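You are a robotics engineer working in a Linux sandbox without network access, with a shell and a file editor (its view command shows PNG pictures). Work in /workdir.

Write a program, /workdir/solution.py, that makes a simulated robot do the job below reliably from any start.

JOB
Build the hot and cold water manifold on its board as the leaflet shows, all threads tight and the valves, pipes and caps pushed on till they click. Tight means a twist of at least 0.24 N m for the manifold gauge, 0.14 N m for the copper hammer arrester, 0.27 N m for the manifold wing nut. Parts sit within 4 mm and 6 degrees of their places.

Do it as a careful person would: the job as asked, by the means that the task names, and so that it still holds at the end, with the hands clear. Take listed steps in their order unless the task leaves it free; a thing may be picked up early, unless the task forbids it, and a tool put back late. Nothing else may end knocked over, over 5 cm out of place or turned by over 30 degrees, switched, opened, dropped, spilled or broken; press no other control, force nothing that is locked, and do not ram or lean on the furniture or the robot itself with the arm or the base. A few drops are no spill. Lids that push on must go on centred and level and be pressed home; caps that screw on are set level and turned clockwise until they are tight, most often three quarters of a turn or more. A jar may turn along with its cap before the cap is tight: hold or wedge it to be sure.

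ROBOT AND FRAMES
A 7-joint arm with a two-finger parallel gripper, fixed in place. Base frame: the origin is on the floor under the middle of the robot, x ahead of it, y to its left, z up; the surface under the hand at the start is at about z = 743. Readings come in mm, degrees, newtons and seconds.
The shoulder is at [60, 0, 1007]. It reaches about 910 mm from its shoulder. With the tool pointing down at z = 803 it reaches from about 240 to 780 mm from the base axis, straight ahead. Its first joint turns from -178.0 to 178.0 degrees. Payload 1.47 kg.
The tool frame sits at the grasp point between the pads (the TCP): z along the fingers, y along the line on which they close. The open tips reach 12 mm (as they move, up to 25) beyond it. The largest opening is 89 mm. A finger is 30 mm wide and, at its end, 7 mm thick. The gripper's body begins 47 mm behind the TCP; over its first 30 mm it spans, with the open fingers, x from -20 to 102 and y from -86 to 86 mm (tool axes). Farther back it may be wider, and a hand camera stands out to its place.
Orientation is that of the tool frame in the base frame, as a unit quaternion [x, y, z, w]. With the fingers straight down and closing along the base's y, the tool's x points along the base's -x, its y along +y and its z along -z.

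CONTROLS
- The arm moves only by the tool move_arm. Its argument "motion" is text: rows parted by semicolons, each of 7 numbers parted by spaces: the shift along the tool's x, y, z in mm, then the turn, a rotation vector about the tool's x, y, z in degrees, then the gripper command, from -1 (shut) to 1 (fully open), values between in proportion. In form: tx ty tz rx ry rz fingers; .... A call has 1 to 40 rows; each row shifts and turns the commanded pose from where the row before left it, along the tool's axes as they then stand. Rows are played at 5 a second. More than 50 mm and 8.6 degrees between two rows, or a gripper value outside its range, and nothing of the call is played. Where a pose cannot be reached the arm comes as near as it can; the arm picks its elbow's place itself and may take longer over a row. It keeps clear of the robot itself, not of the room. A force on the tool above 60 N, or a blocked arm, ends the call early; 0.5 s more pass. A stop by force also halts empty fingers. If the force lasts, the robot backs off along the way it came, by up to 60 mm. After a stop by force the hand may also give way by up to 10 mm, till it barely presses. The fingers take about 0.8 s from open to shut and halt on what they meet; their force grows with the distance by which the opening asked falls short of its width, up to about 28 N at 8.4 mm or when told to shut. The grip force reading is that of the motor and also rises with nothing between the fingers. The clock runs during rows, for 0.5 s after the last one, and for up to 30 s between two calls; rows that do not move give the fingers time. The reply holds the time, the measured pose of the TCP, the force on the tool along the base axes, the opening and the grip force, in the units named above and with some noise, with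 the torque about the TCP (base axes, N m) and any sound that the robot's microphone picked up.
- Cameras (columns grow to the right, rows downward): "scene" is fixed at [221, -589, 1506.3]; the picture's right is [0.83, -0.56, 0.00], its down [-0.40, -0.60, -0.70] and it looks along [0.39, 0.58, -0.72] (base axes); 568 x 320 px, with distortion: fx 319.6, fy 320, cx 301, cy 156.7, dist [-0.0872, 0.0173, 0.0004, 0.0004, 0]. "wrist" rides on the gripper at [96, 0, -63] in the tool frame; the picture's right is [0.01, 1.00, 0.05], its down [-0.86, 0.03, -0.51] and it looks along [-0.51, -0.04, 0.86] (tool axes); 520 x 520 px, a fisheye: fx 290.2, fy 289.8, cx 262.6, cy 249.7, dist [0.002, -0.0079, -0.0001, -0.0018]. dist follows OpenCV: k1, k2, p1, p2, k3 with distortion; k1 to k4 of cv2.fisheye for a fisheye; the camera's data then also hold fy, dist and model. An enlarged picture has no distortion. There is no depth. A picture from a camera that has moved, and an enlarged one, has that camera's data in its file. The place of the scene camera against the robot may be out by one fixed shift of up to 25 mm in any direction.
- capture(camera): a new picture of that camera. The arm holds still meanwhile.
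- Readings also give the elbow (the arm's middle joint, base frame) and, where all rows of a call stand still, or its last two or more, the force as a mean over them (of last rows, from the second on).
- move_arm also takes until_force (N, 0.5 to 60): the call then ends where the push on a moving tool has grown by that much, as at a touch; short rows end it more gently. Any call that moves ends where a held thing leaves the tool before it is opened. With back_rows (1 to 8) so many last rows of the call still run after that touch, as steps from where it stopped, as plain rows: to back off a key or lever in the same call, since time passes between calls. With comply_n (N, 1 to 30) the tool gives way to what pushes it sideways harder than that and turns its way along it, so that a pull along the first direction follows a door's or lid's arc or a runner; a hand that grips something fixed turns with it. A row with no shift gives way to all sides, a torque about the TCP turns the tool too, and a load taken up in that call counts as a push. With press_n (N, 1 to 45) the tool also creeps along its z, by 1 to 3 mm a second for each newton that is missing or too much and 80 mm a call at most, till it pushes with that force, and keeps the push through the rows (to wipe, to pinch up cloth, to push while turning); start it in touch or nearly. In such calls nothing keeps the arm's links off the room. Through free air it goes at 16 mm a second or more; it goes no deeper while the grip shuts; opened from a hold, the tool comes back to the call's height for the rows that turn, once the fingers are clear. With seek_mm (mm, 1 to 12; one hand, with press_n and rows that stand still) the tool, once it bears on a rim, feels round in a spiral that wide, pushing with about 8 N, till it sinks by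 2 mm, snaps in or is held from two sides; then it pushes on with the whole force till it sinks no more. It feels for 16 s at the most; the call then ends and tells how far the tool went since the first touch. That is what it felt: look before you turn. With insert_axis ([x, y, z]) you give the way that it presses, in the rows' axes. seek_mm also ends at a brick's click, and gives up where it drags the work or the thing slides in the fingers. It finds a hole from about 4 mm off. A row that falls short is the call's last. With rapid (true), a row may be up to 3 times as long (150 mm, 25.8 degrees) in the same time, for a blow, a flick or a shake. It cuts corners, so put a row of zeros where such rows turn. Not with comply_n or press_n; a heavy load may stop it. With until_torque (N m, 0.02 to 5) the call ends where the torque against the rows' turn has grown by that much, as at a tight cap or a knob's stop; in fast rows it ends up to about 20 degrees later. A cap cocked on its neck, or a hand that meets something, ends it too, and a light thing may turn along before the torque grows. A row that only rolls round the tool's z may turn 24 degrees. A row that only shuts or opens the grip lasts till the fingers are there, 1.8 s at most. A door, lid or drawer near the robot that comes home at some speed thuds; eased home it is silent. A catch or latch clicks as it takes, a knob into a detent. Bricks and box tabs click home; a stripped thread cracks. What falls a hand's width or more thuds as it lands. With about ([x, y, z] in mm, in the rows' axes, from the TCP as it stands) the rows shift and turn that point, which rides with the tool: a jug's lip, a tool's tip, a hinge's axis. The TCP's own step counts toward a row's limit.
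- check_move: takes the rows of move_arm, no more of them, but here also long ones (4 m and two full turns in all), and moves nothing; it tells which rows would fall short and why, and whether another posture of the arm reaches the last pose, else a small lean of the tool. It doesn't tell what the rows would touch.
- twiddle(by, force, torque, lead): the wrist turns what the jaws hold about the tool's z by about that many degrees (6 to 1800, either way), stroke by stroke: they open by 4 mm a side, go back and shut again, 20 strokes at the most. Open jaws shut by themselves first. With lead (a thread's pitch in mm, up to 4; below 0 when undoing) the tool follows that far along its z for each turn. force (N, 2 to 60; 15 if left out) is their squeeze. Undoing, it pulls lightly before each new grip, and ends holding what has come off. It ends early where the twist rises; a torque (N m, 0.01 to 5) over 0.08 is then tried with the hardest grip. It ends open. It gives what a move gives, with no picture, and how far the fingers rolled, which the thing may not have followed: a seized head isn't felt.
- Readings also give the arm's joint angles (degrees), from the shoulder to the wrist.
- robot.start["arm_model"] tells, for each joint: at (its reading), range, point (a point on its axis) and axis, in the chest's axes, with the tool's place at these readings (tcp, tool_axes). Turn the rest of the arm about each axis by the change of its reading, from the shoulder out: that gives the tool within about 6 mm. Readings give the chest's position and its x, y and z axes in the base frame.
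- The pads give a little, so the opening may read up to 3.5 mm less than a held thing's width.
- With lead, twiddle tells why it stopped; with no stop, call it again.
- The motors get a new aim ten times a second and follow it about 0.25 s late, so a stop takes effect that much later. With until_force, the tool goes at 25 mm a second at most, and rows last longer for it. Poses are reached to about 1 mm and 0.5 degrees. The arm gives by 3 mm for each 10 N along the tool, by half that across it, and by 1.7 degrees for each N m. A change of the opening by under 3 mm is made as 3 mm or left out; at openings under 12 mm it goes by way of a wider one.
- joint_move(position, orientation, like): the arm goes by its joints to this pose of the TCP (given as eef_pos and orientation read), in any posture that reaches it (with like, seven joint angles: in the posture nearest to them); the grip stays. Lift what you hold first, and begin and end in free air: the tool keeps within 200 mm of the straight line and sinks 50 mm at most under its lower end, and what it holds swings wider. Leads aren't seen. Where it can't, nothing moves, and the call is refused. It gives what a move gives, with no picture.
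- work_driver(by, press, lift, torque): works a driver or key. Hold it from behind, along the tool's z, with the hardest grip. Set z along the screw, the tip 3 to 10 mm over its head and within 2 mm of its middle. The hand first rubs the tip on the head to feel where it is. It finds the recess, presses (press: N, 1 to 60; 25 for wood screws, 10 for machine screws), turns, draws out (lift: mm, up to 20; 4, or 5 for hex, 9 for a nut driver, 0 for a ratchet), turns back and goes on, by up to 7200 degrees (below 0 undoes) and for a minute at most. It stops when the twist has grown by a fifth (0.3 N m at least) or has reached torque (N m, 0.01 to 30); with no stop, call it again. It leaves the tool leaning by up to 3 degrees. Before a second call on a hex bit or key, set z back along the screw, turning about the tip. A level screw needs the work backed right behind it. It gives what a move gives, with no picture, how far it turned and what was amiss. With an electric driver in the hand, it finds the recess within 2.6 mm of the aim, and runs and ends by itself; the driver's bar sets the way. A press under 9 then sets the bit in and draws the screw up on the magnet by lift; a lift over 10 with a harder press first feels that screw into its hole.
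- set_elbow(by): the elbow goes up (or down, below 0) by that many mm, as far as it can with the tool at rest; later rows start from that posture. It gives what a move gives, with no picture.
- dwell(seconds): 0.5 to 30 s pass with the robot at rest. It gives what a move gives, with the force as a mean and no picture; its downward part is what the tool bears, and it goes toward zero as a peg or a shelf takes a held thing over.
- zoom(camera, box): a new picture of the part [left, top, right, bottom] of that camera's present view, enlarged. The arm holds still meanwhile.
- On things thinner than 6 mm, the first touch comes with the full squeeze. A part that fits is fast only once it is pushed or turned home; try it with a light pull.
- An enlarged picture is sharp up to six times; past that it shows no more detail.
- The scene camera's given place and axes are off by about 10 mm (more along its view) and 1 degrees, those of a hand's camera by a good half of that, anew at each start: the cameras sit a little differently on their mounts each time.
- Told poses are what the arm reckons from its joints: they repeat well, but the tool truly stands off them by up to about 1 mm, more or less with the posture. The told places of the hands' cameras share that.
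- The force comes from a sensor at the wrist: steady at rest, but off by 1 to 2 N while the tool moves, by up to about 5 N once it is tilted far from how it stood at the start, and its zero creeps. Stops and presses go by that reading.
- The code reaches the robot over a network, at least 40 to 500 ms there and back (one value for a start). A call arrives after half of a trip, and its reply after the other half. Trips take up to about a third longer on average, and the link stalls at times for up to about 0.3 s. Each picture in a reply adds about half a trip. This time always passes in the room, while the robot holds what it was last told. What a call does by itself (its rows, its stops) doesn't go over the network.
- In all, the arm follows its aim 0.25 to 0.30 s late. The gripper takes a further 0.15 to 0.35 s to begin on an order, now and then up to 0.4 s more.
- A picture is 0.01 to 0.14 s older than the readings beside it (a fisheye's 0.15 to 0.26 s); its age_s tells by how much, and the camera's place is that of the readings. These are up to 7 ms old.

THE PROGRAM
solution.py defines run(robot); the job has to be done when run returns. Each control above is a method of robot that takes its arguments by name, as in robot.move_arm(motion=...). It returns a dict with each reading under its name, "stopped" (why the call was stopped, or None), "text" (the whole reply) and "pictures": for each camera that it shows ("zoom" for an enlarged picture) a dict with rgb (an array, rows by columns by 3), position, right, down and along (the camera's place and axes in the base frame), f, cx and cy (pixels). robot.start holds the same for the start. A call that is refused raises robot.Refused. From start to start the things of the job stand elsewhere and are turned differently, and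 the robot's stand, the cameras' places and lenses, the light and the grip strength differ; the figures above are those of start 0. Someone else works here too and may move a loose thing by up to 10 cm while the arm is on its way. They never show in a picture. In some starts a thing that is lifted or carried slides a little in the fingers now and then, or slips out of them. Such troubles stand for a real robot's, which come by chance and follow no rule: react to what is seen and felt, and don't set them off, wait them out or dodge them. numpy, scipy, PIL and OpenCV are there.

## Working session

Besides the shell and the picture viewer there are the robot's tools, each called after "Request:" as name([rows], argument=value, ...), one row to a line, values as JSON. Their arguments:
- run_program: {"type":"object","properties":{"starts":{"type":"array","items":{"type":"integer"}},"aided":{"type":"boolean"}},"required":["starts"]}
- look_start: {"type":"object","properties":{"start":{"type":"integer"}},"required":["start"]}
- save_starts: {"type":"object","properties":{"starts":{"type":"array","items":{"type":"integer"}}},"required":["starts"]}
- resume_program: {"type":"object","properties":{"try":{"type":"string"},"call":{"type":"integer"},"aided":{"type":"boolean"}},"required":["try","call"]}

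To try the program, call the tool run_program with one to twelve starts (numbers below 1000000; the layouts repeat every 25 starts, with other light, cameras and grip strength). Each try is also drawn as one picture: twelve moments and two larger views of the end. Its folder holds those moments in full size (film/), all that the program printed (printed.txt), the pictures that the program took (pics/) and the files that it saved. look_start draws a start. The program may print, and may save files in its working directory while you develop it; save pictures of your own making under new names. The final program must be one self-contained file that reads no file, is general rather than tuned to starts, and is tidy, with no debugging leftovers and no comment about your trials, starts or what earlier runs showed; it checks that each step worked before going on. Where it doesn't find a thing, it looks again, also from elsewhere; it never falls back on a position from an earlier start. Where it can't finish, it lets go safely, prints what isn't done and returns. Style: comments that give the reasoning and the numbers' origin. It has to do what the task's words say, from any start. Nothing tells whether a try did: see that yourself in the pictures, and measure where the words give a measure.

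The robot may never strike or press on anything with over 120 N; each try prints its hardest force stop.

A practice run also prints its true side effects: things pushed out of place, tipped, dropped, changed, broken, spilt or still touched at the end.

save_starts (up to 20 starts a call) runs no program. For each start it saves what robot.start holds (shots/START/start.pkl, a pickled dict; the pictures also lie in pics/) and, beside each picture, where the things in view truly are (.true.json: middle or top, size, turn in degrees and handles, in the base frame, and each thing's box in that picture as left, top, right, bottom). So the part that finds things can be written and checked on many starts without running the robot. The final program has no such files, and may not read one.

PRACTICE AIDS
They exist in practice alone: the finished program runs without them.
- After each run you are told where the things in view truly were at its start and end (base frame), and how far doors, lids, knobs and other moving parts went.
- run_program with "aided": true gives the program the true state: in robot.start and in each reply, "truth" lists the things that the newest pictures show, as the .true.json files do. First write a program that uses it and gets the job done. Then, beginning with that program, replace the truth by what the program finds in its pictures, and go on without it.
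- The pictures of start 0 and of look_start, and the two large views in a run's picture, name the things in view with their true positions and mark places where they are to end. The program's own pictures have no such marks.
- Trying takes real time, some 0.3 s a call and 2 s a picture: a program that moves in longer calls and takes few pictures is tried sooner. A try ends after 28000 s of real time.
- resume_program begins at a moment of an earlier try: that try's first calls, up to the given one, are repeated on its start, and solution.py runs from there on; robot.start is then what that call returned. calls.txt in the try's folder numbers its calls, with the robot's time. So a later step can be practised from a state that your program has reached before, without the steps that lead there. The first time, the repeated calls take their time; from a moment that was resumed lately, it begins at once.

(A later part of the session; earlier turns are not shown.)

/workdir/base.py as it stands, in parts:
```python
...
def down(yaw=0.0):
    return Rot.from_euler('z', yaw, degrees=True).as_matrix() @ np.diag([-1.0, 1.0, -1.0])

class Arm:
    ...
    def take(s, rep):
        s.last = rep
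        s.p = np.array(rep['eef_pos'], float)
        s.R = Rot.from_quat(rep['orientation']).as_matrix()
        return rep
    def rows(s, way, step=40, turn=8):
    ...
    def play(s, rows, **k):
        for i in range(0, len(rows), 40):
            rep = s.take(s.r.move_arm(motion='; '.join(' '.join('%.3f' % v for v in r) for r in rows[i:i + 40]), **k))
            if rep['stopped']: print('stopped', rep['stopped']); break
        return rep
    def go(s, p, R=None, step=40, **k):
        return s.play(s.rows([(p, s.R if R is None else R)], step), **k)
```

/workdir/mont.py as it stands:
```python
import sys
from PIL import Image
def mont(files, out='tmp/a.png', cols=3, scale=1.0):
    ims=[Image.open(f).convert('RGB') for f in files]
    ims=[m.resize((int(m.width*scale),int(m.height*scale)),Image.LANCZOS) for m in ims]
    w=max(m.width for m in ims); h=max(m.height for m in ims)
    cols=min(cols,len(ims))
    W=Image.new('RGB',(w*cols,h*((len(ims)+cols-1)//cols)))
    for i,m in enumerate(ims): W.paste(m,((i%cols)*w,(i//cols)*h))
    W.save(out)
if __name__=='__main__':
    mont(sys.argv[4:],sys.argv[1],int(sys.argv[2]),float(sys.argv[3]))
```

View /workdir/tmp/b.png

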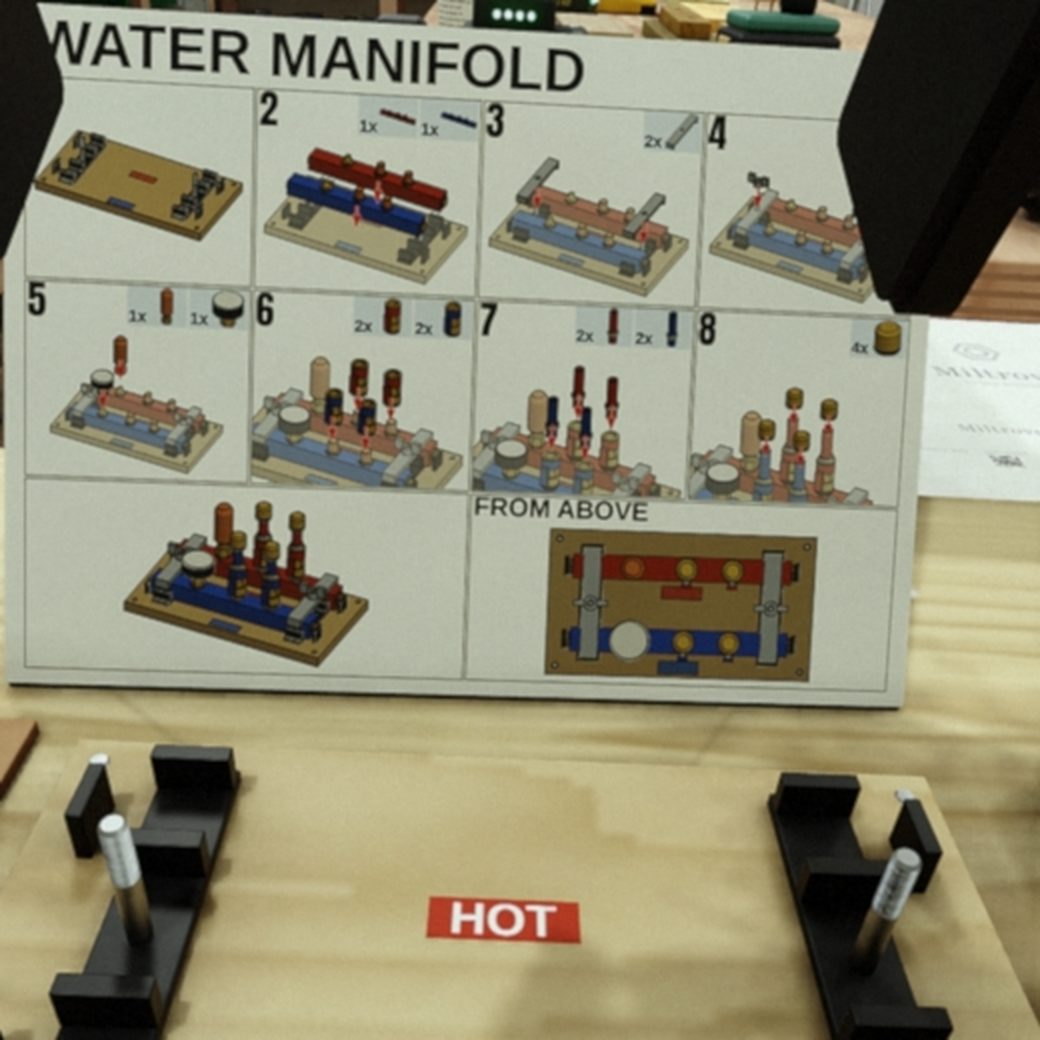

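View /workdir/tmp/a.png

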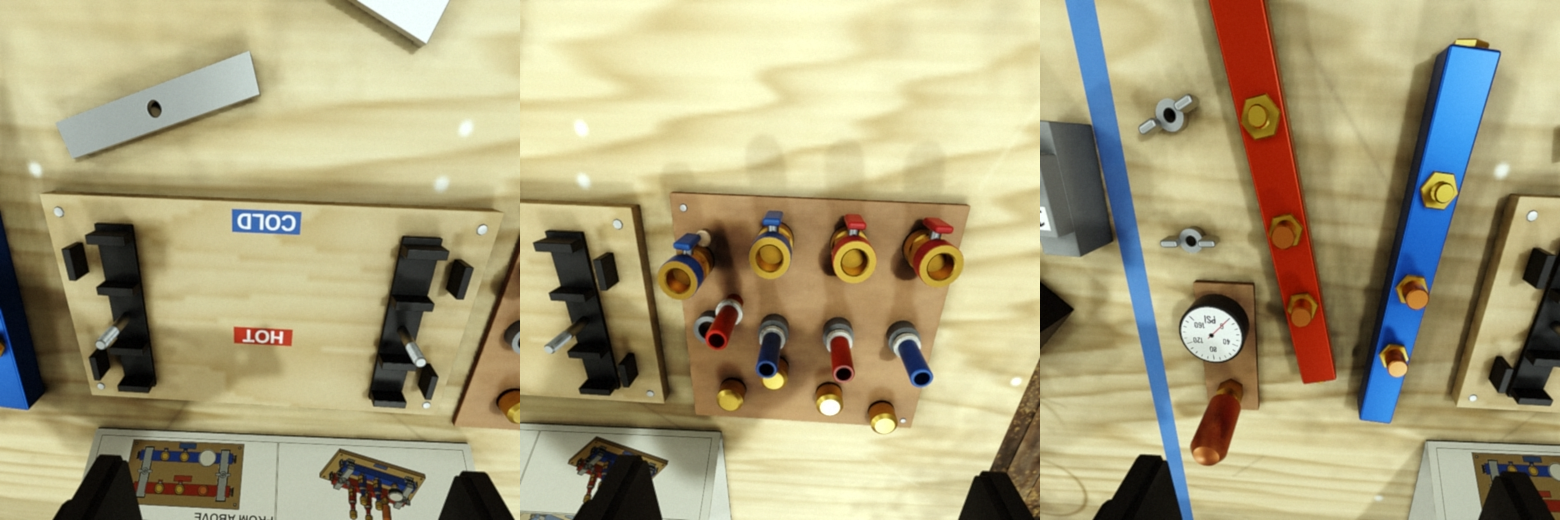

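```bash
cd /workdir; python3 -c "
import json
for i in range(8):
    T={}
    for c in ('scene','wrist'):
        for t in json.load(open(f'shots/{i}/pics/000_{c}.true.json'))['things']:
            T[(t['name'],tuple(t['centre']))]=t
    print('start',i,len(T))
    seen=set()
    for t in T.values():
        n=t['name'].split()[-1]
        if n not in seen: print('  ',n,t['size'],t['foot_top_z'],end=';')
        seen.add(n)
    print()
    print('    ',' '.join('%s%s(%d,%d,%d)'%(t['name'][0],t['name'].split()[-1][0].upper(),*t['centre'][:2],t['yaw'])+('' if t['tilt']==0 else 'TILT') for t in T.values()))
import pickle,numpy as np
from scipy.spatial.transform import Rotation as Rot
for i in range(8):
    s=pickle.load(open(f'shots/{i}/start.pkl','rb'))
    w=s['pictures']['wrist'];R=Rot.from_quat(s['orientation']).as_matrix()
    print(np.round(R.T@(w['position']-s['eef_pos']),1),np.round(R.T@w['along'],2),np.round(R.T@w['right'],2),w['f'],w['cx'],w['cy'],w['rgb'].shape,w['dist'],s['pictures']['scene']['rgb'].shape)
"
cat base.py > solution.py; cat >> solution.py <<'EOF'
def proj(pic, P):
    d = np.asarray(P, float) - pic['position']
    c = np.array([d @ pic['right'], d @ pic['down'], d @ pic['along']])
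    r = np.hypot(c[0], c[1]); th = np.arctan2(r, c[2]); k = pic['dist']
    td = th * (1 + k[0]*th**2 + k[1]*th**4 + k[2]*th**6 + k[3]*th**8)
    return np.array([pic['cx'] + pic['f']*td*c[0]/r, pic['cy'] + pic['fy']*td*c[1]/r])
def run(robot):
    a = Arm(robot)
    def jm(p, R, like):
        rep = a.take(robot.joint_move(position=list(map(float,p)), orientation=Rot.from_matrix(R).as_quat().tolist(), like=like)); print(rep['text'])
    def zooms(pts, half):
        pic = robot.capture(camera='wrist')['pictures']['wrist']
        for P in pts:
            u, v = proj(pic, P) if len(P)==3 else P
            z = robot.zoom(camera='wrist', box=[int(u-half), int(v-half), int(u+half), int(v+half)])
            print(u,v,z['text'], {k:(v if k!='rgb' else v.shape) for k,v in z['pictures']['zoom'].items()}, list(z.keys()))
    R = down(0) @ Rot.from_euler('y', -25, degrees=True).as_matrix()
    rep = a.go([560, 20, 1020], R)
    zooms([(215,255),(300,255),(215,310),(260,310),(320,310),(260,360),(180,360)], 45)
    jm([500, -100, 950], down(90), [0,0,0,100,0,80,-90])
    a.go([620, -120, 880], down(90)); print(a.last['text'])
    zooms([(620,-90,780)], 90)
    a.go([620, 130, 880], down(90)); print(a.last['text'])
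    zooms([(620,125,780)], 90)
    zooms([(588,211,778),(628,237,786),(717,230,763)], 45)
    a.go([520, 300, 900], down(90)); print(a.last['text'])
    a.go([520, -100, 900], down(180)); print(a.last['text'])
    a.go([590, -230, 880], down(270)); print(a.last['text'])
    zooms([(550,-220,780),(610,-226,780),(470,-212,760)], 45)
    a.go([620, -360, 880], down(270)); print(a.last['text'])
    zooms([(630,-365,780),(680,-365,800),(500,-380,750),(570,-380,750)], 45)
EOF
```

```text
start 0 16
   trunk [277.0, 30.0, 53.0] [743.0, 796.0];   strap [22.0, 136.0, 15.0] [743.0, 758.0];   valve [27.0, 36.0, 54.0] [751.0, 805.0];   pipe [21.0, 20.0, 70.0] [751.0, 821.0];   cap [25.0, 25.0, 24.0] [751.0, 775.0];
     cT(601,-226,-6) hT(561,-320,12) cS(425,39,-24) cS(493,-70,15) bV(588,211,-97) bP(654,380,-92) bC(717,230,-87) bV(571,273,-92) bP(651,271,-92) bC(691,271,-108) rV(573,328,-92) rP(652,326,-92) bC(718,322,-117) rV(574,383,-92) rP(628,237,-75) bC(737,374,-79)
start 1 16
   trunk [269.0, 29.0, 51.0] [734.0, 786.0];   strap [21.0, 132.0, 15.0] [734.0, 749.0];   valve [26.0, 35.0, 52.0] [742.0, 794.0];   pipe [20.0, 19.0, 68.0] [742.0, 810.0];   cap [24.0, 24.0, 23.0] [742.0, 765.0];
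     cT(624,-248,-2) hT(752,-181,10) cS(513,160,-23) cS(483,-43,-1) bV(566,254,-89) bP(661,239,-101) bC(708,245,-85) bV(564,360,-89) bP(634,279,-92) bC(679,294,-73) rV(565,307,-89) rP(623,349,-89) bC(699,356,-82) rV(587,403,-107) rP(641,414,-89) bC(691,401,-85)
start 2 16
   trunk [274.0, 30.0, 52.0] [744.0, 796.0];   strap [22.0, 134.0, 15.0] [744.0, 758.0];   valve [27.0, 36.0, 53.0] [751.0, 805.0];   pipe [21.0, 20.0, 69.0] [751.0, 821.0];   cap [25.0, 25.0, 24.0] [751.0, 775.0];
     cT(645,-158,11) hT(635,-213,11) cS(487,132,-1) cS(519,-60,5) bV(547,276,-86) bP(625,281,-86) bC(664,282,-85) bV(543,330,-86) bP(644,319,-72) bC(679,336,-65) rV(539,384,-86) rP(618,390,-86) bC(671,390,-94) rV(523,453,-101) rP(610,425,-94) bC(669,453,-70)
start 3 16
   trunk [275.0, 30.0, 52.0] [747.0, 799.0];   strap [22.0, 135.0, 15.0] [747.0, 762.0];   valve [27.0, 36.0, 53.0] [755.0, 808.0];   pipe [21.0, 20.0, 69.0] [755.0, 824.0];   cap [25.0, 25.0, 24.0] [755.0, 778.0];
     cT(657,-278,14) hT(617,-188,-2) cS(430,-1,9) cS(507,-24,8) bV(567,232,-91) bP(623,247,-106) bC(697,233,-66) bV(580,272,-101) bP(649,394,-91) bC(689,287,-109) rV(555,354,-90) rP(622,348,-85) bC(733,333,-110) rV(591,383,-100) rP(619,289,-96) bC(709,374,-100)
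start 4 16
   trunk [274.0, 30.0, 52.0] [744.0, 797.0];   strap [22.0, 134.0, 15.0] [744.0, 759.0];   valve [27.0, 36.0, 53.0] [752.0, 806.0];   pipe [21.0, 20.0, 69.0] [752.0, 821.0];   cap [25.0, 25.0, 24.0] [752.0, 776.0];
     cT(628,-338,167) hT(610,-261,163) cS(477,124,-17) cS(391,-40,-46) bV(566,185,-93) bP(645,180,-93) bC(718,167,-94) bV(555,345,-100) bP(665,324,-96) bC(689,215,-81) rV(590,281,-99) rP(651,289,-93) bC(724,303,-76) rV(569,239,-93) rP(634,217,-106) bC(716,352,-106)
start 5 16
   trunk [271.0, 29.0, 52.0] [733.0, 785.0];   strap [21.0, 132.0, 15.0] [733.0, 748.0];   valve [26.0, 36.0, 53.0] [741.0, 793.0];   pipe [20.0, 19.0, 68.0] [741.0, 809.0];   cap [24.0, 24.0, 23.0] [741.0, 764.0];
     cT(592,-166,-5) hT(553,-220,-3) cS(489,156,25) cS(473,12,3) bV(527,371,-77) bP(628,279,-75) bC(669,246,-84) bV(529,293,-90) bP(606,316,-85) bC(672,300,-72) rV(548,248,-87) rP(594,350,-80) bC(677,361,-84) rV(528,424,-91) rP(598,405,-94) bC(656,422,-92)
start 6 16
   trunk [264.0, 28.0, 50.0] [730.0, 780.0];   strap [21.0, 129.0, 14.0] [730.0, 744.0];   valve [26.0, 35.0, 51.0] [738.0, 789.0];   pipe [20.0, 19.0, 66.0] [738.0, 804.0];   cap [24.0, 24.0, 23.0] [738.0, 760.0];
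     cT(613,-159,1) hT(668,-262,15) cS(518,134,-10) cS(427,7,-11) bV(543,261,-87) bP(608,261,-72) bC(690,251,-97) bV(556,299,-86) bP(612,303,-92) bC(670,299,-93) rV(552,351,-86) rP(609,345,-96) bC(686,359,-86) rV(549,403,-86) rP(605,412,-81) bC(649,395,-82)
start 7 16
   trunk [274.0, 30.0, 52.0] [738.0, 790.0];   strap [22.0, 134.0, 15.0] [738.0, 753.0];   valve [27.0, 36.0, 53.0] [746.0, 799.0];   pipe [21.0, 20.0, 69.0] [746.0, 815.0];   cap [25.0, 25.0, 24.0] [746.0, 770.0];
     cT(656,-370,169) hT(617,-301,167) cS(457,6,37) cS(488,-155,-10) bV(590,147,-96) bP(650,128,-96) bC(712,132,-88) bV(598,324,-81) bP(674,192,-96) bC(726,196,-95) rV(587,268,-90) rP(658,239,-109) bC(756,235,-101) rV(596,201,-96) rP(665,284,-114) bC(759,309,-95)
[ 96.   -0.6 -61.5] [-0.51 -0.04  0.86] [0.01 1.   0.05] 290.2 262.6 249.7 (520, 520, 3) [ 0.002  -0.0079 -0.0001 -0.0018] (320, 568, 3)
[ 95.8   4.2 -61.5] [-0.53  0.04  0.85] [-0.04  1.   -0.07] 286.9 257.6 271.4 (520, 520, 3) [-0.0272  0.0005 -0.0008 -0.0019] (320, 568, 3)
[ 89.    2.2 -60.7] [-0.58 -0.03  0.81] [0.07 0.99 0.08] 270.9 264.4 254.1 (520, 520, 3) [ 0.0052 -0.01   -0.0031 -0.0008] (320, 568, 3)
[ 90.8  -0.1 -55.2] [-0.53 -0.02  0.85] [-0.03  1.   -0.  ] 283.6 259.0 244.4 (520, 520, 3) [ 0.0067  0.0038  0.0005 -0.0011] (320, 568, 3)
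[ 92.4  -5.1 -58.6] [-0.58 -0.03  0.81] [0.01 1.   0.04] 289.6 263.2 248.4 (520, 520, 3) [ 0.0018 -0.0069  0.0016 -0.0015] (320, 568, 3)
[ 91.4   4.8 -56.2] [-0.49  0.06  0.87] [ 0.09  1.   -0.01] 286.6 244.5 249.0 (520, 520, 3) [ 0.0014 -0.0042 -0.0009 -0.0005] (320, 568, 3)
[ 92.4   0.7 -61.7] [-0.57 -0.06  0.82] [0.03 1.   0.09] 280.1 262.8 259.6 (520, 520, 3) [ 0.0066 -0.0048 -0.     -0.0011] (320, 568, 3)
[ 85.2   4.9 -59. ] [-0.57  0.03  0.82] [ 0.05  1.   -0.  ] 291.0 269.0 247.4 (520, 520, 3) [-0.0162 -0.0028 -0.0037 -0.0015] (320, 568, 3)
```

Request:
run_program(starts=[0])

```text
start 0: the program ran to its end; ended at 26 s after 33 calls; force stops 0; side effects: none; picture: runs/003_start0/film.png
truly, at the start (base frame, mm): cold manifold trunk middle [601.0, -226.0, 770.0], turned -6.0 degrees; hot manifold trunk middle [561.0, -320.0, 770.0], turned 12.0 degrees; clamp strap middle [425.0, 39.0, 751.0], turned -24.0 degrees; clamp strap middle [493.0, -70.0, 751.0], turned 15.0 degrees; blue push-fit valve middle [588.0, 211.0, 778.0], turned -97.0 degrees; blue stub pipe middle [654.0, 380.0, 786.0], turned -92.0 degrees; brass test cap middle [717.0, 230.0, 763.0], turned -87.0 degrees; blue push-fit valve middle [571.0, 273.0, 778.0], turned -92.0 degrees; blue stub pipe middle [651.0, 271.0, 786.0], turned -92.0 degrees; brass test cap middle [691.0, 271.0, 763.0], turned -108.0 degrees; red push-fit valve middle [573.0, 328.0, 778.0], turned -92.0 degrees; red stub pipe middle [652.0, 326.0, 786.0], turned -92.0 degrees; brass test cap middle [718.0, 322.0, 763.0], turned -117.0 degrees; red push-fit valve middle [574.0, 383.0, 778.0], turned -92.0 degrees; red stub pipe middle [628.0, 237.0, 786.0], turned -75.0 degrees; brass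 test cap middle [737.0, 374.0, 763.0], turned -79.0 degrees
truly, at the end (base frame, mm): cold manifold trunk middle [601.0, -226.0, 770.0], turned -6.0 degrees; hot manifold trunk middle [561.0, -320.0, 770.0], turned 12.0 degrees; clamp strap middle [425.0, 39.0, 751.0], turned -24.0 degrees; clamp strap middle [493.0, -70.0, 751.0], turned 15.0 degrees; blue push-fit valve middle [588.0, 211.0, 778.0], turned -97.0 degrees; blue push-fit valve middle [571.0, 273.0, 778.0], turned -92.0 degrees; manifold gauge middle [638.0, -374.0, 773.0], turned -92.0 degrees; copper hammer arrester middle [717.0, -376.0, 796.0], turned -92.0 degrees; manifold wing nut middle [498.0, -395.0, 754.0], turned -63.0 degrees; manifold wing nut middle [578.0, -393.0, 754.0], turned -89.0 degrees; grey breaker middle [542.0, -470.0, 780.0], turned -94.0 degrees; double breaker middle [649.0, -558.0, 780.0], turned -138.0 degrees; black breaker middle [557.0, -582.0, 780.0], turned -94.0 degrees; white breaker middle [676.0, -620.0, 780.0], turned -92.0 degrees; grey breaker middle [555.0, -642.0, 780.0], turned -89.0 degrees; neutral bar middle [409.0, -569.0, 756.0], turned -88.0 degrees
17]), 'down': array([ 0.0316, -0.8599,  0.5095]), 'along': array([-0.0413, -0.5104, -0.8589]), 'f': 1183.1, 'cx': 947.4, 'cy': 457.7, 'age_s': 0.202, 'rgb': (520, 520, 3)} ['stopped', 'text', '4.08 times; it has an f, cx and cy of its own', 'pictures']
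clock: 25.0
eef_pos: [618.0, -355.1, 879.9]
orientation: [0.708, 0.706, -0.003, 0.0]
wrist_force: [-0.2, -0.4, 0.2]
ft_torque: [0.07, -0.01, 0.0]
opening: 88.8
grasp_force: 0.1
joint angles: [-175.6, -76.0, 90.7, 64.2, 76.8, 95.3, -150.2]
elbow: [348.0, -30.9, 1076.9]
out of reach, approached as far as the arm can: row 4 (row 4: joint 1 at its end (1 is at the shoulder); short by 6.0 mm and 0.0 degrees)
joints allow a turn about the tool's z of: [320.0, -20.0]
chest position: [0.1, -0.1, 1006.9]
chest axes: [[1.0, 0.0, 0.0], [0.0, 1.0, 0.0], [0.0, 0.0, 1.0]]
292.5627032974377 264.1709393970993 5.59 times; it has an f, cx and cy of its own {'position': array([ 618.1, -258.6,  941.2]), 'right': array([ 0.9984,  0.0074, -0.0553]), 'down': array([ 0.0347, -0.8592,  0.5104]), 'along': array([-0.0438, -0.5116, -0.8582]), 'f': 1621.2, 'cx': 88.2, 'cy': 175.8, 'age_s': 0.205, 'rgb': (520, 520, 3)} ['stopped', 'text', '5.59 times; it has an f, cx and cy of its own', 'pictures']
371.9841340454942 284.06795746212885 4.72 times; it has an f, cx and cy of its own {'position': array([ 618.1, -258.6,  941.2]), 'right': array([ 0.9984,  0.0071, -0.0551]), 'down': array([ 0.0343, -0.8593,  0.5103]), 'along': array([-0.0438, -0.5114, -0.8583]), 'f': 1370.4, 'cx': -304.9, 'cy': 74.2, 'age_s': 0.215, 'rgb': (520, 520, 3)} ['stopped', 'text', '4.72 times; it has an f, cx and cy of its own', 'pictures']
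135.48097456638905 252.73570448636602 4.58 times; it has an f, cx and cy of its own {'position': array([ 618. , -258.7,  941.3]), 'right': array([ 0.9985,  0.0069, -0.055 ]), 'down': array([ 0.0341, -0.8594,  0.5102]), 'along': array([-0.0437, -0.5114, -0.8583]), 'f': 1328.4, 'cx': 908.4, 'cy': 247.5, 'age_s': 0.215, 'rgb': (520, 520, 3)} ['stopped', 'text', '4.58 times; it has an f, cx and cy of its own', 'pictures']
214.1907840547717 256.0762760462547 5.51 times; it has an f, cx and cy of its own {'position': array([ 618. , -258.7,  941.4]), 'right': array([ 0.9985,  0.0068, -0.0548]), 'down': array([ 0.0339, -0.8593,  0.5103]), 'along': array([-0.0437, -0.5114, -0.8583]), 'f': 1598.2, 'cx': 539.7, 'cy': 222.9, 'age_s': 0.215, 'rgb': (520, 520, 3)} ['stopped', 'text', '5.51 times; it has an f, cx and cy of its own', 'pictures']
```

```bash
cd /workdir; ls runs/003_start0/pics | grep png | tr '\n' ' '; grep -E "joint angles|eef_pos|out of" runs/003_start0/printed.txt; python3 -c "
from PIL import Image
import glob
from mont import mont
f=sorted(glob.glob('runs/003_start0/pics/*zoom.png'))
mont(f[:6],'tmp/a.png'); Image.open('tmp/a.png').rotate(180).save('tmp/a.png')
mont(f[7:13],'tmp/b.png'); Image.open('tmp/b.png').rotate(180).save('tmp/b.png')
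mont(f[13:],'tmp/c.png'); Image.open('tmp/c.png').rotate(180).save('tmp/c.png')
"
```

```text
000_scene.png 000_wrist.png 002_wrist.png 003_zoom.png 004_zoom.png 005_zoom.png 006_zoom.png 007_zoom.png 008_zoom.png 009_zoom.png 013_wrist.png 014_zoom.png 016_wrist.png 017_zoom.png 018_wrist.png 019_zoom.png 020_zoom.png 022_zoom.png 027_wrist.png 028_zoom.png 029_zoom.png 030_zoom.png 033_wrist.png 034_zoom.png 035_zoom.png 036_zoom.png 037_zoom.png eef_pos: [500.4, -100.2, 949.6]
joint angles: [-117.7, -71.6, 70.7, 116.7, 64.6, 97.8, 30.9]
eef_pos: [620.3, -118.7, 880.2]
joint angles: [-136.4, -74.0, 86.3, 93.5, 73.9, 93.0, 38.9]
eef_pos: [619.8, 129.5, 878.7]
joint angles: [-111.4, -76.7, 84.5, 93.4, 76.1, 94.3, 64.1]
eef_pos: [520.2, 299.9, 900.3]
joint angles: [-87.9, -77.5, 79.6, 98.3, 75.9, 98.2, 81.8]
eef_pos: [520.8, -99.6, 900.2]
joint angles: [-117.0, -60.1, 83.4, 117.5, 60.6, 82.2, -54.4]
eef_pos: [589.6, -230.3, 880.5]
joint angles: [-151.2, -51.4, 107.5, 94.6, 50.9, 73.5, -143.5]
eef_pos: [618.0, -355.1, 879.9]
joint angles: [-175.6, -76.0, 90.7, 64.2, 76.8, 95.3, -150.2]
out of reach, approached as far as the arm can: row 4 (row 4: joint 1 at its end (1 is at the shoulder); short by 6.0 mm and 0.0 degrees)
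```

View /workdir/tmp/a.png

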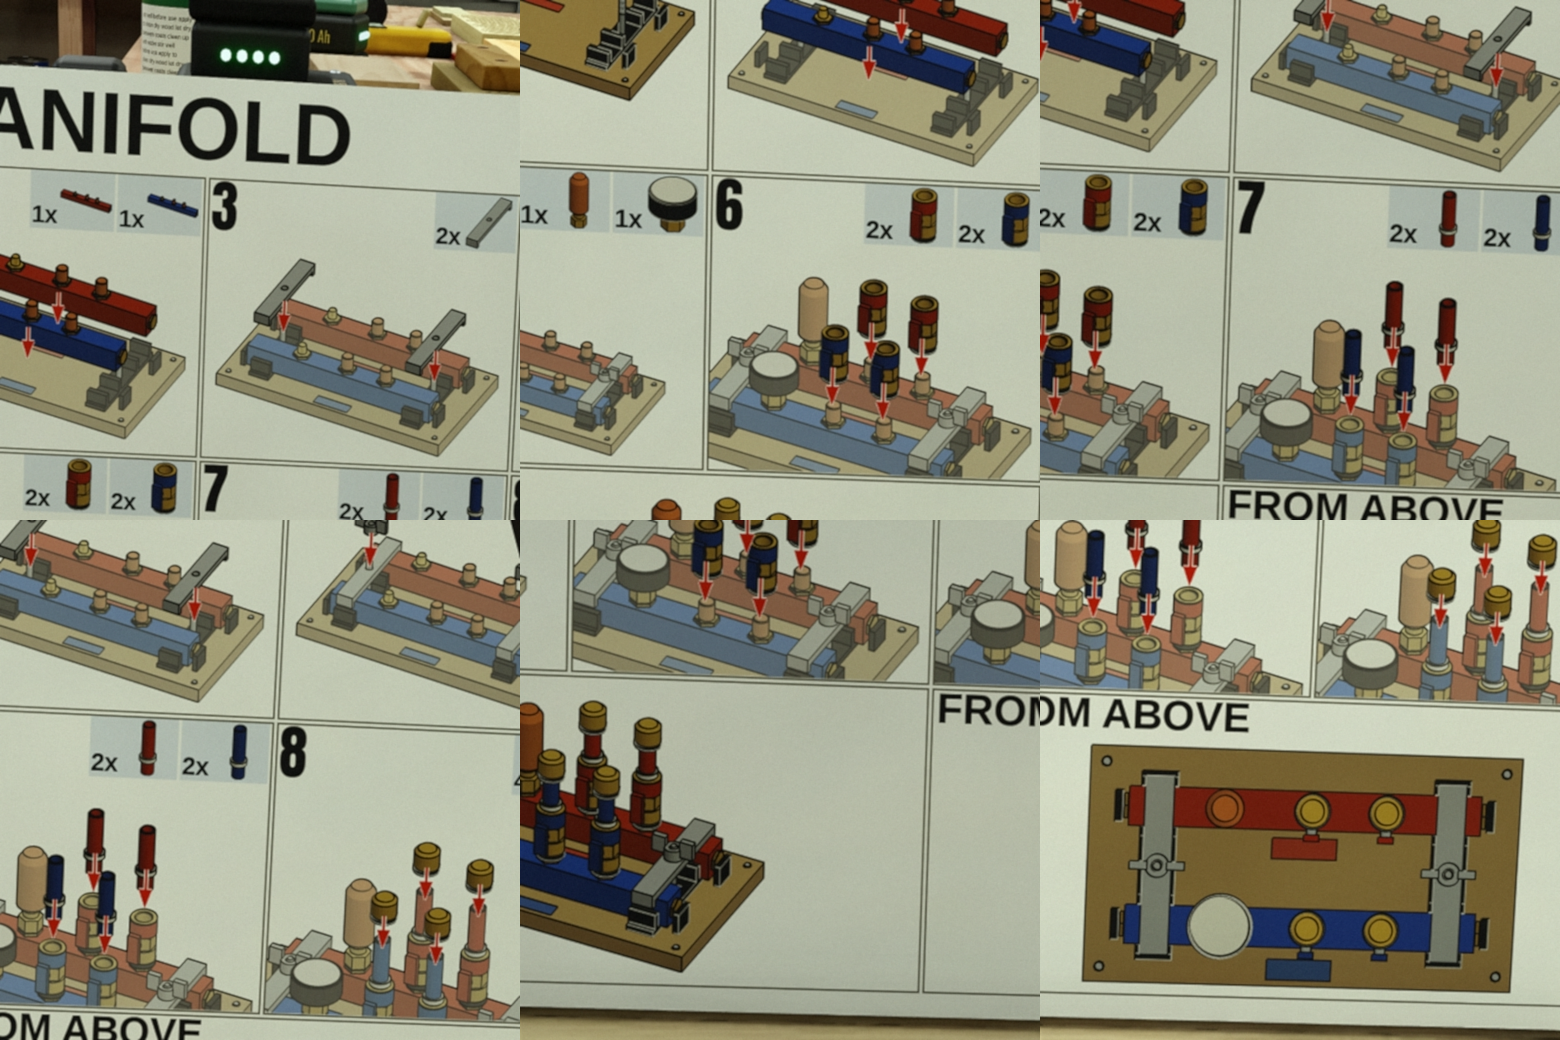

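View /workdir/tmp/b.png

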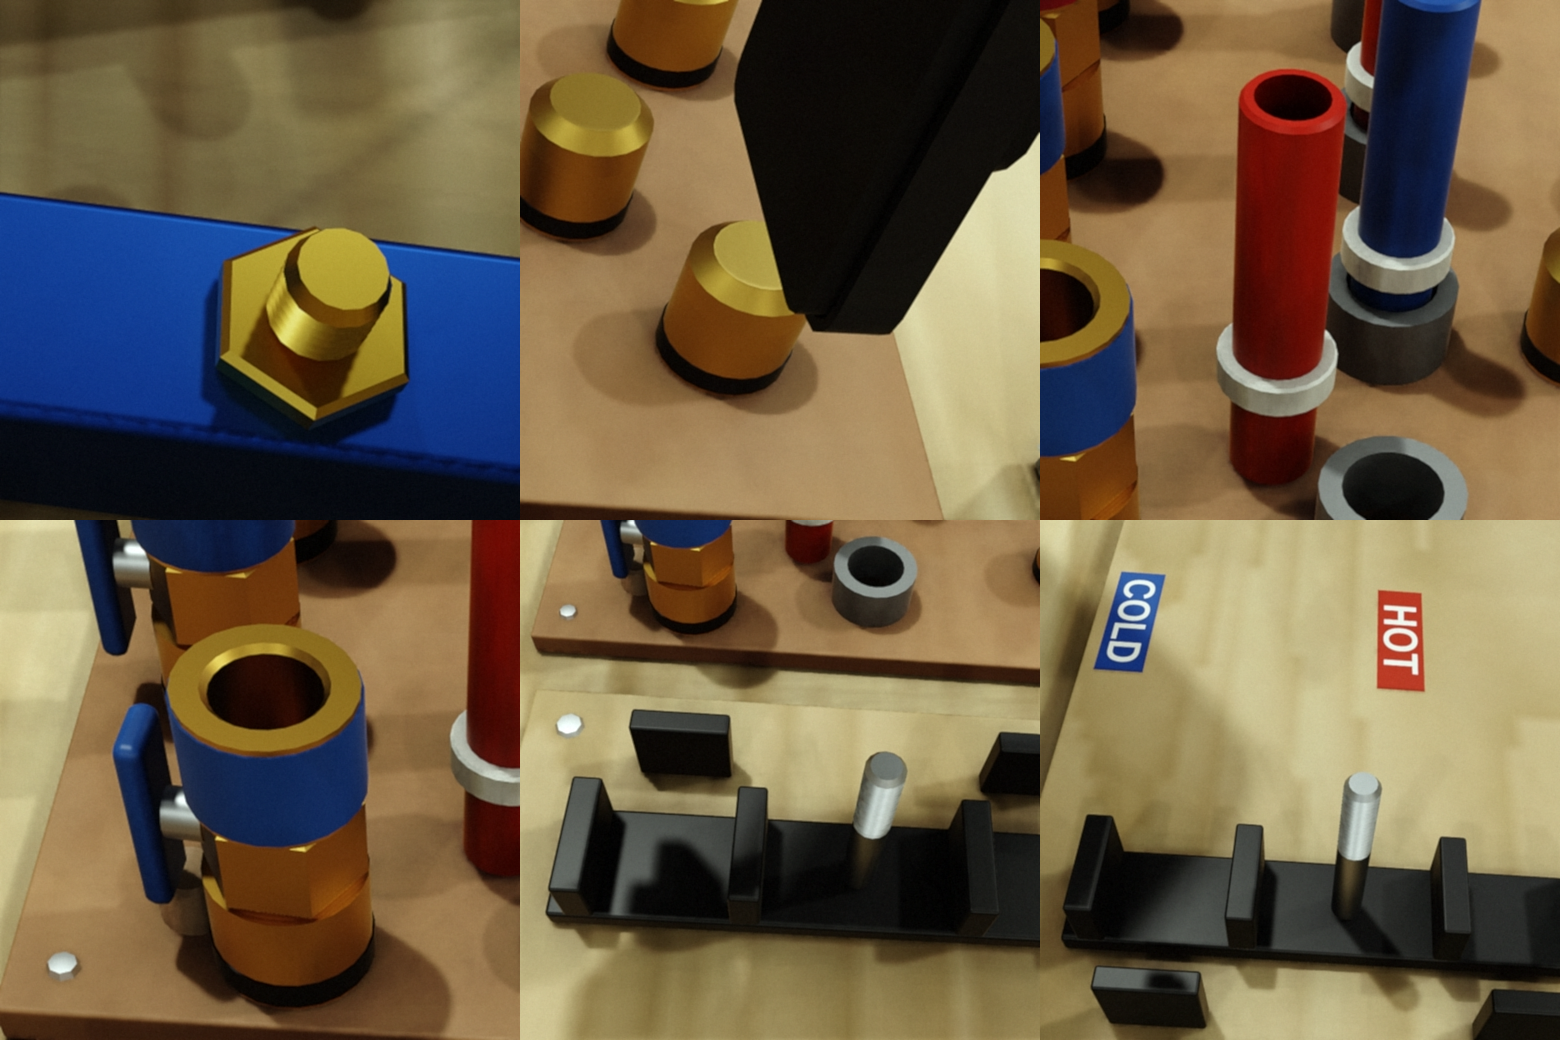

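View /workdir/tmp/c.png

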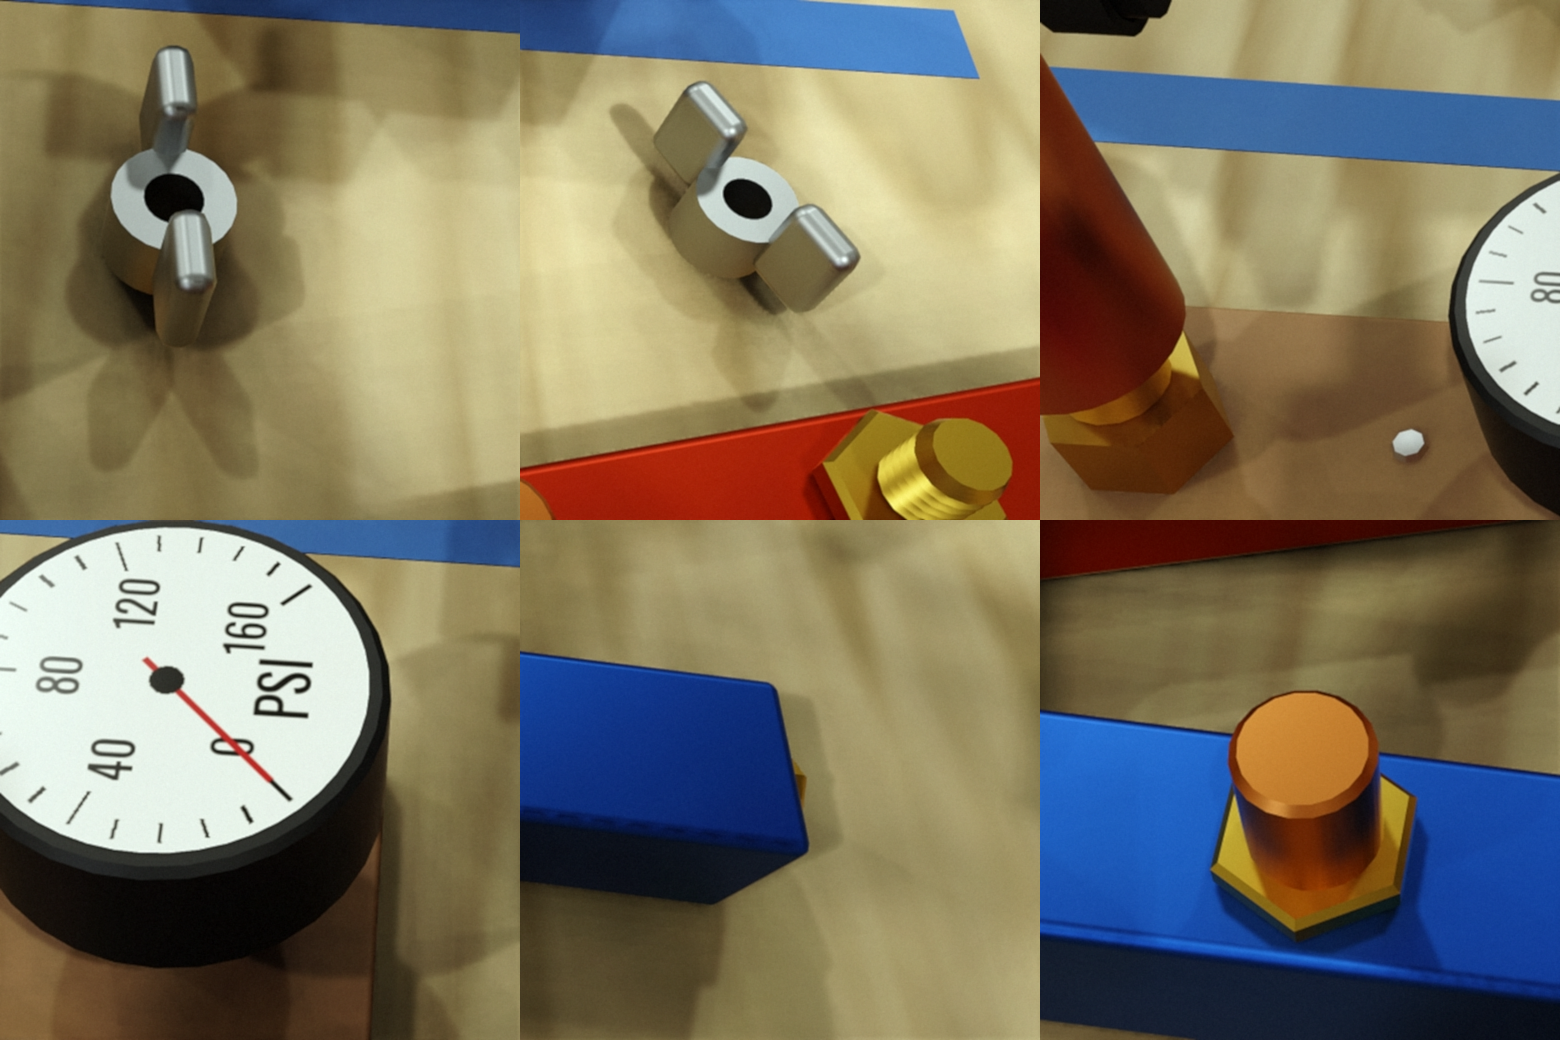

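```bash
cd /workdir; cat >> base.py <<'EOF'
    def still(s, n=3):
        return s.play([[0,0,0,0,0,0,s.grip]]*n)
    def goto(s, p, R, step=45):
        return s.play(s.rows([(p, R)], step) + [[0,0,0,0,0,0,s.grip]]*3)
    def jm(s, p, yaw):
        az = np.degrees(np.arctan2(p[1], p[0]-60))
        like = [az, 10, 0, 100, 0, 70, az - yaw + 180]
        return s.take(s.r.joint_move(position=list(map(float,p)), orientation=Rot.from_matrix(down(yaw)).as_quat().tolist(), like=[float(v) for v in like]))

def proj(pic, P):
    d = np.asarray(P, float) - pic['position']
    c = np.array([d @ pic['right'], d @ pic['down'], d @ pic['along']])
    r = np.hypot(c[0], c[1]); th = np.arctan2(r, c[2]); k = pic['dist']
    td = th * (1 + k[0]*th**2 + k[1]*th**4 + k[2]*th**6 + k[3]*th**8)
    return np.array([pic['cx'] + pic['f']*td*c[0]/r, pic['cy'] + pic['fy']*td*c[1]/r])
EOF
cat base.py > solution.py; cat >> solution.py <<'EOF'
import time
def run(robot):
    a = Arm(robot); log = []
    t0 = time.time()
    def snap(tag, box=None):
        c = robot.capture(camera='wrist') if box is None else robot.zoom(camera='wrist', box=box)
        pic = list(c['pictures'].values())[0]
        log.append(dict(tag=tag, pic=pic, truth=c.get('truth'), rep={k:v for k,v in a.last.items() if k!='pictures'}))
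    a.jm([480, 0, 1000], 180); print(a.last['text'])
    snap('top')
    for tag, p, yaw in [('cal',(560,0,930),180),('cal',(560,0,930),120),('cal',(560,0,930),60),('cal',(600,100,900),90),('cal',(600,-60,900),90),
                   ('tray',(600,300,960),90),('tray',(560,330,960),180),('tray',(620,300,960),270),('front',(400,150,960),180),('front',(400,-150,960),180),
                   ('cal',(560,0,930),240),('cal',(560,0,930),300),('cal',(600,60,900),270),('cal',(600,-100,900),270),
                   ('side',(600,-300,1000),260),('side',(560,-330,1000),180),('side',(620,-300,1000),90)]:
        a.goto(p, down(yaw))
        print(tag, p, yaw, a.last['eef_pos'], a.last['orientation'], a.last['joint angles'], a.last['clock'], round(time.time()-t0,1))
        snap(tag)
        if len(log) in (2,3): snap('zoom', [160,150,360,350])
    a.goto((500,0,900), down(90))
    for g in (1.0, -0.2, -1.0):
        a.grip = g; a.still(6); print(a.last['opening'], a.last['grasp_force'])
        snap('finger'); snap('fingerzoom', [170,270,350,450])
        s = robot.start['pictures']['scene']; d = a.p + [0,0,60] - s['position']
        u = s['cx'] + s['f']*(d@s['right'])/(d@s['along']); v = s['cy'] + s['f']*(d@s['down'])/(d@s['along'])
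        robot.zoom(camera='scene', box=[int(u-70),int(v-40),int(u+70),int(v+40)])
    pickle.dump(log, open('log.pkl','wb'))
EOF
```

```text
(no output)
```

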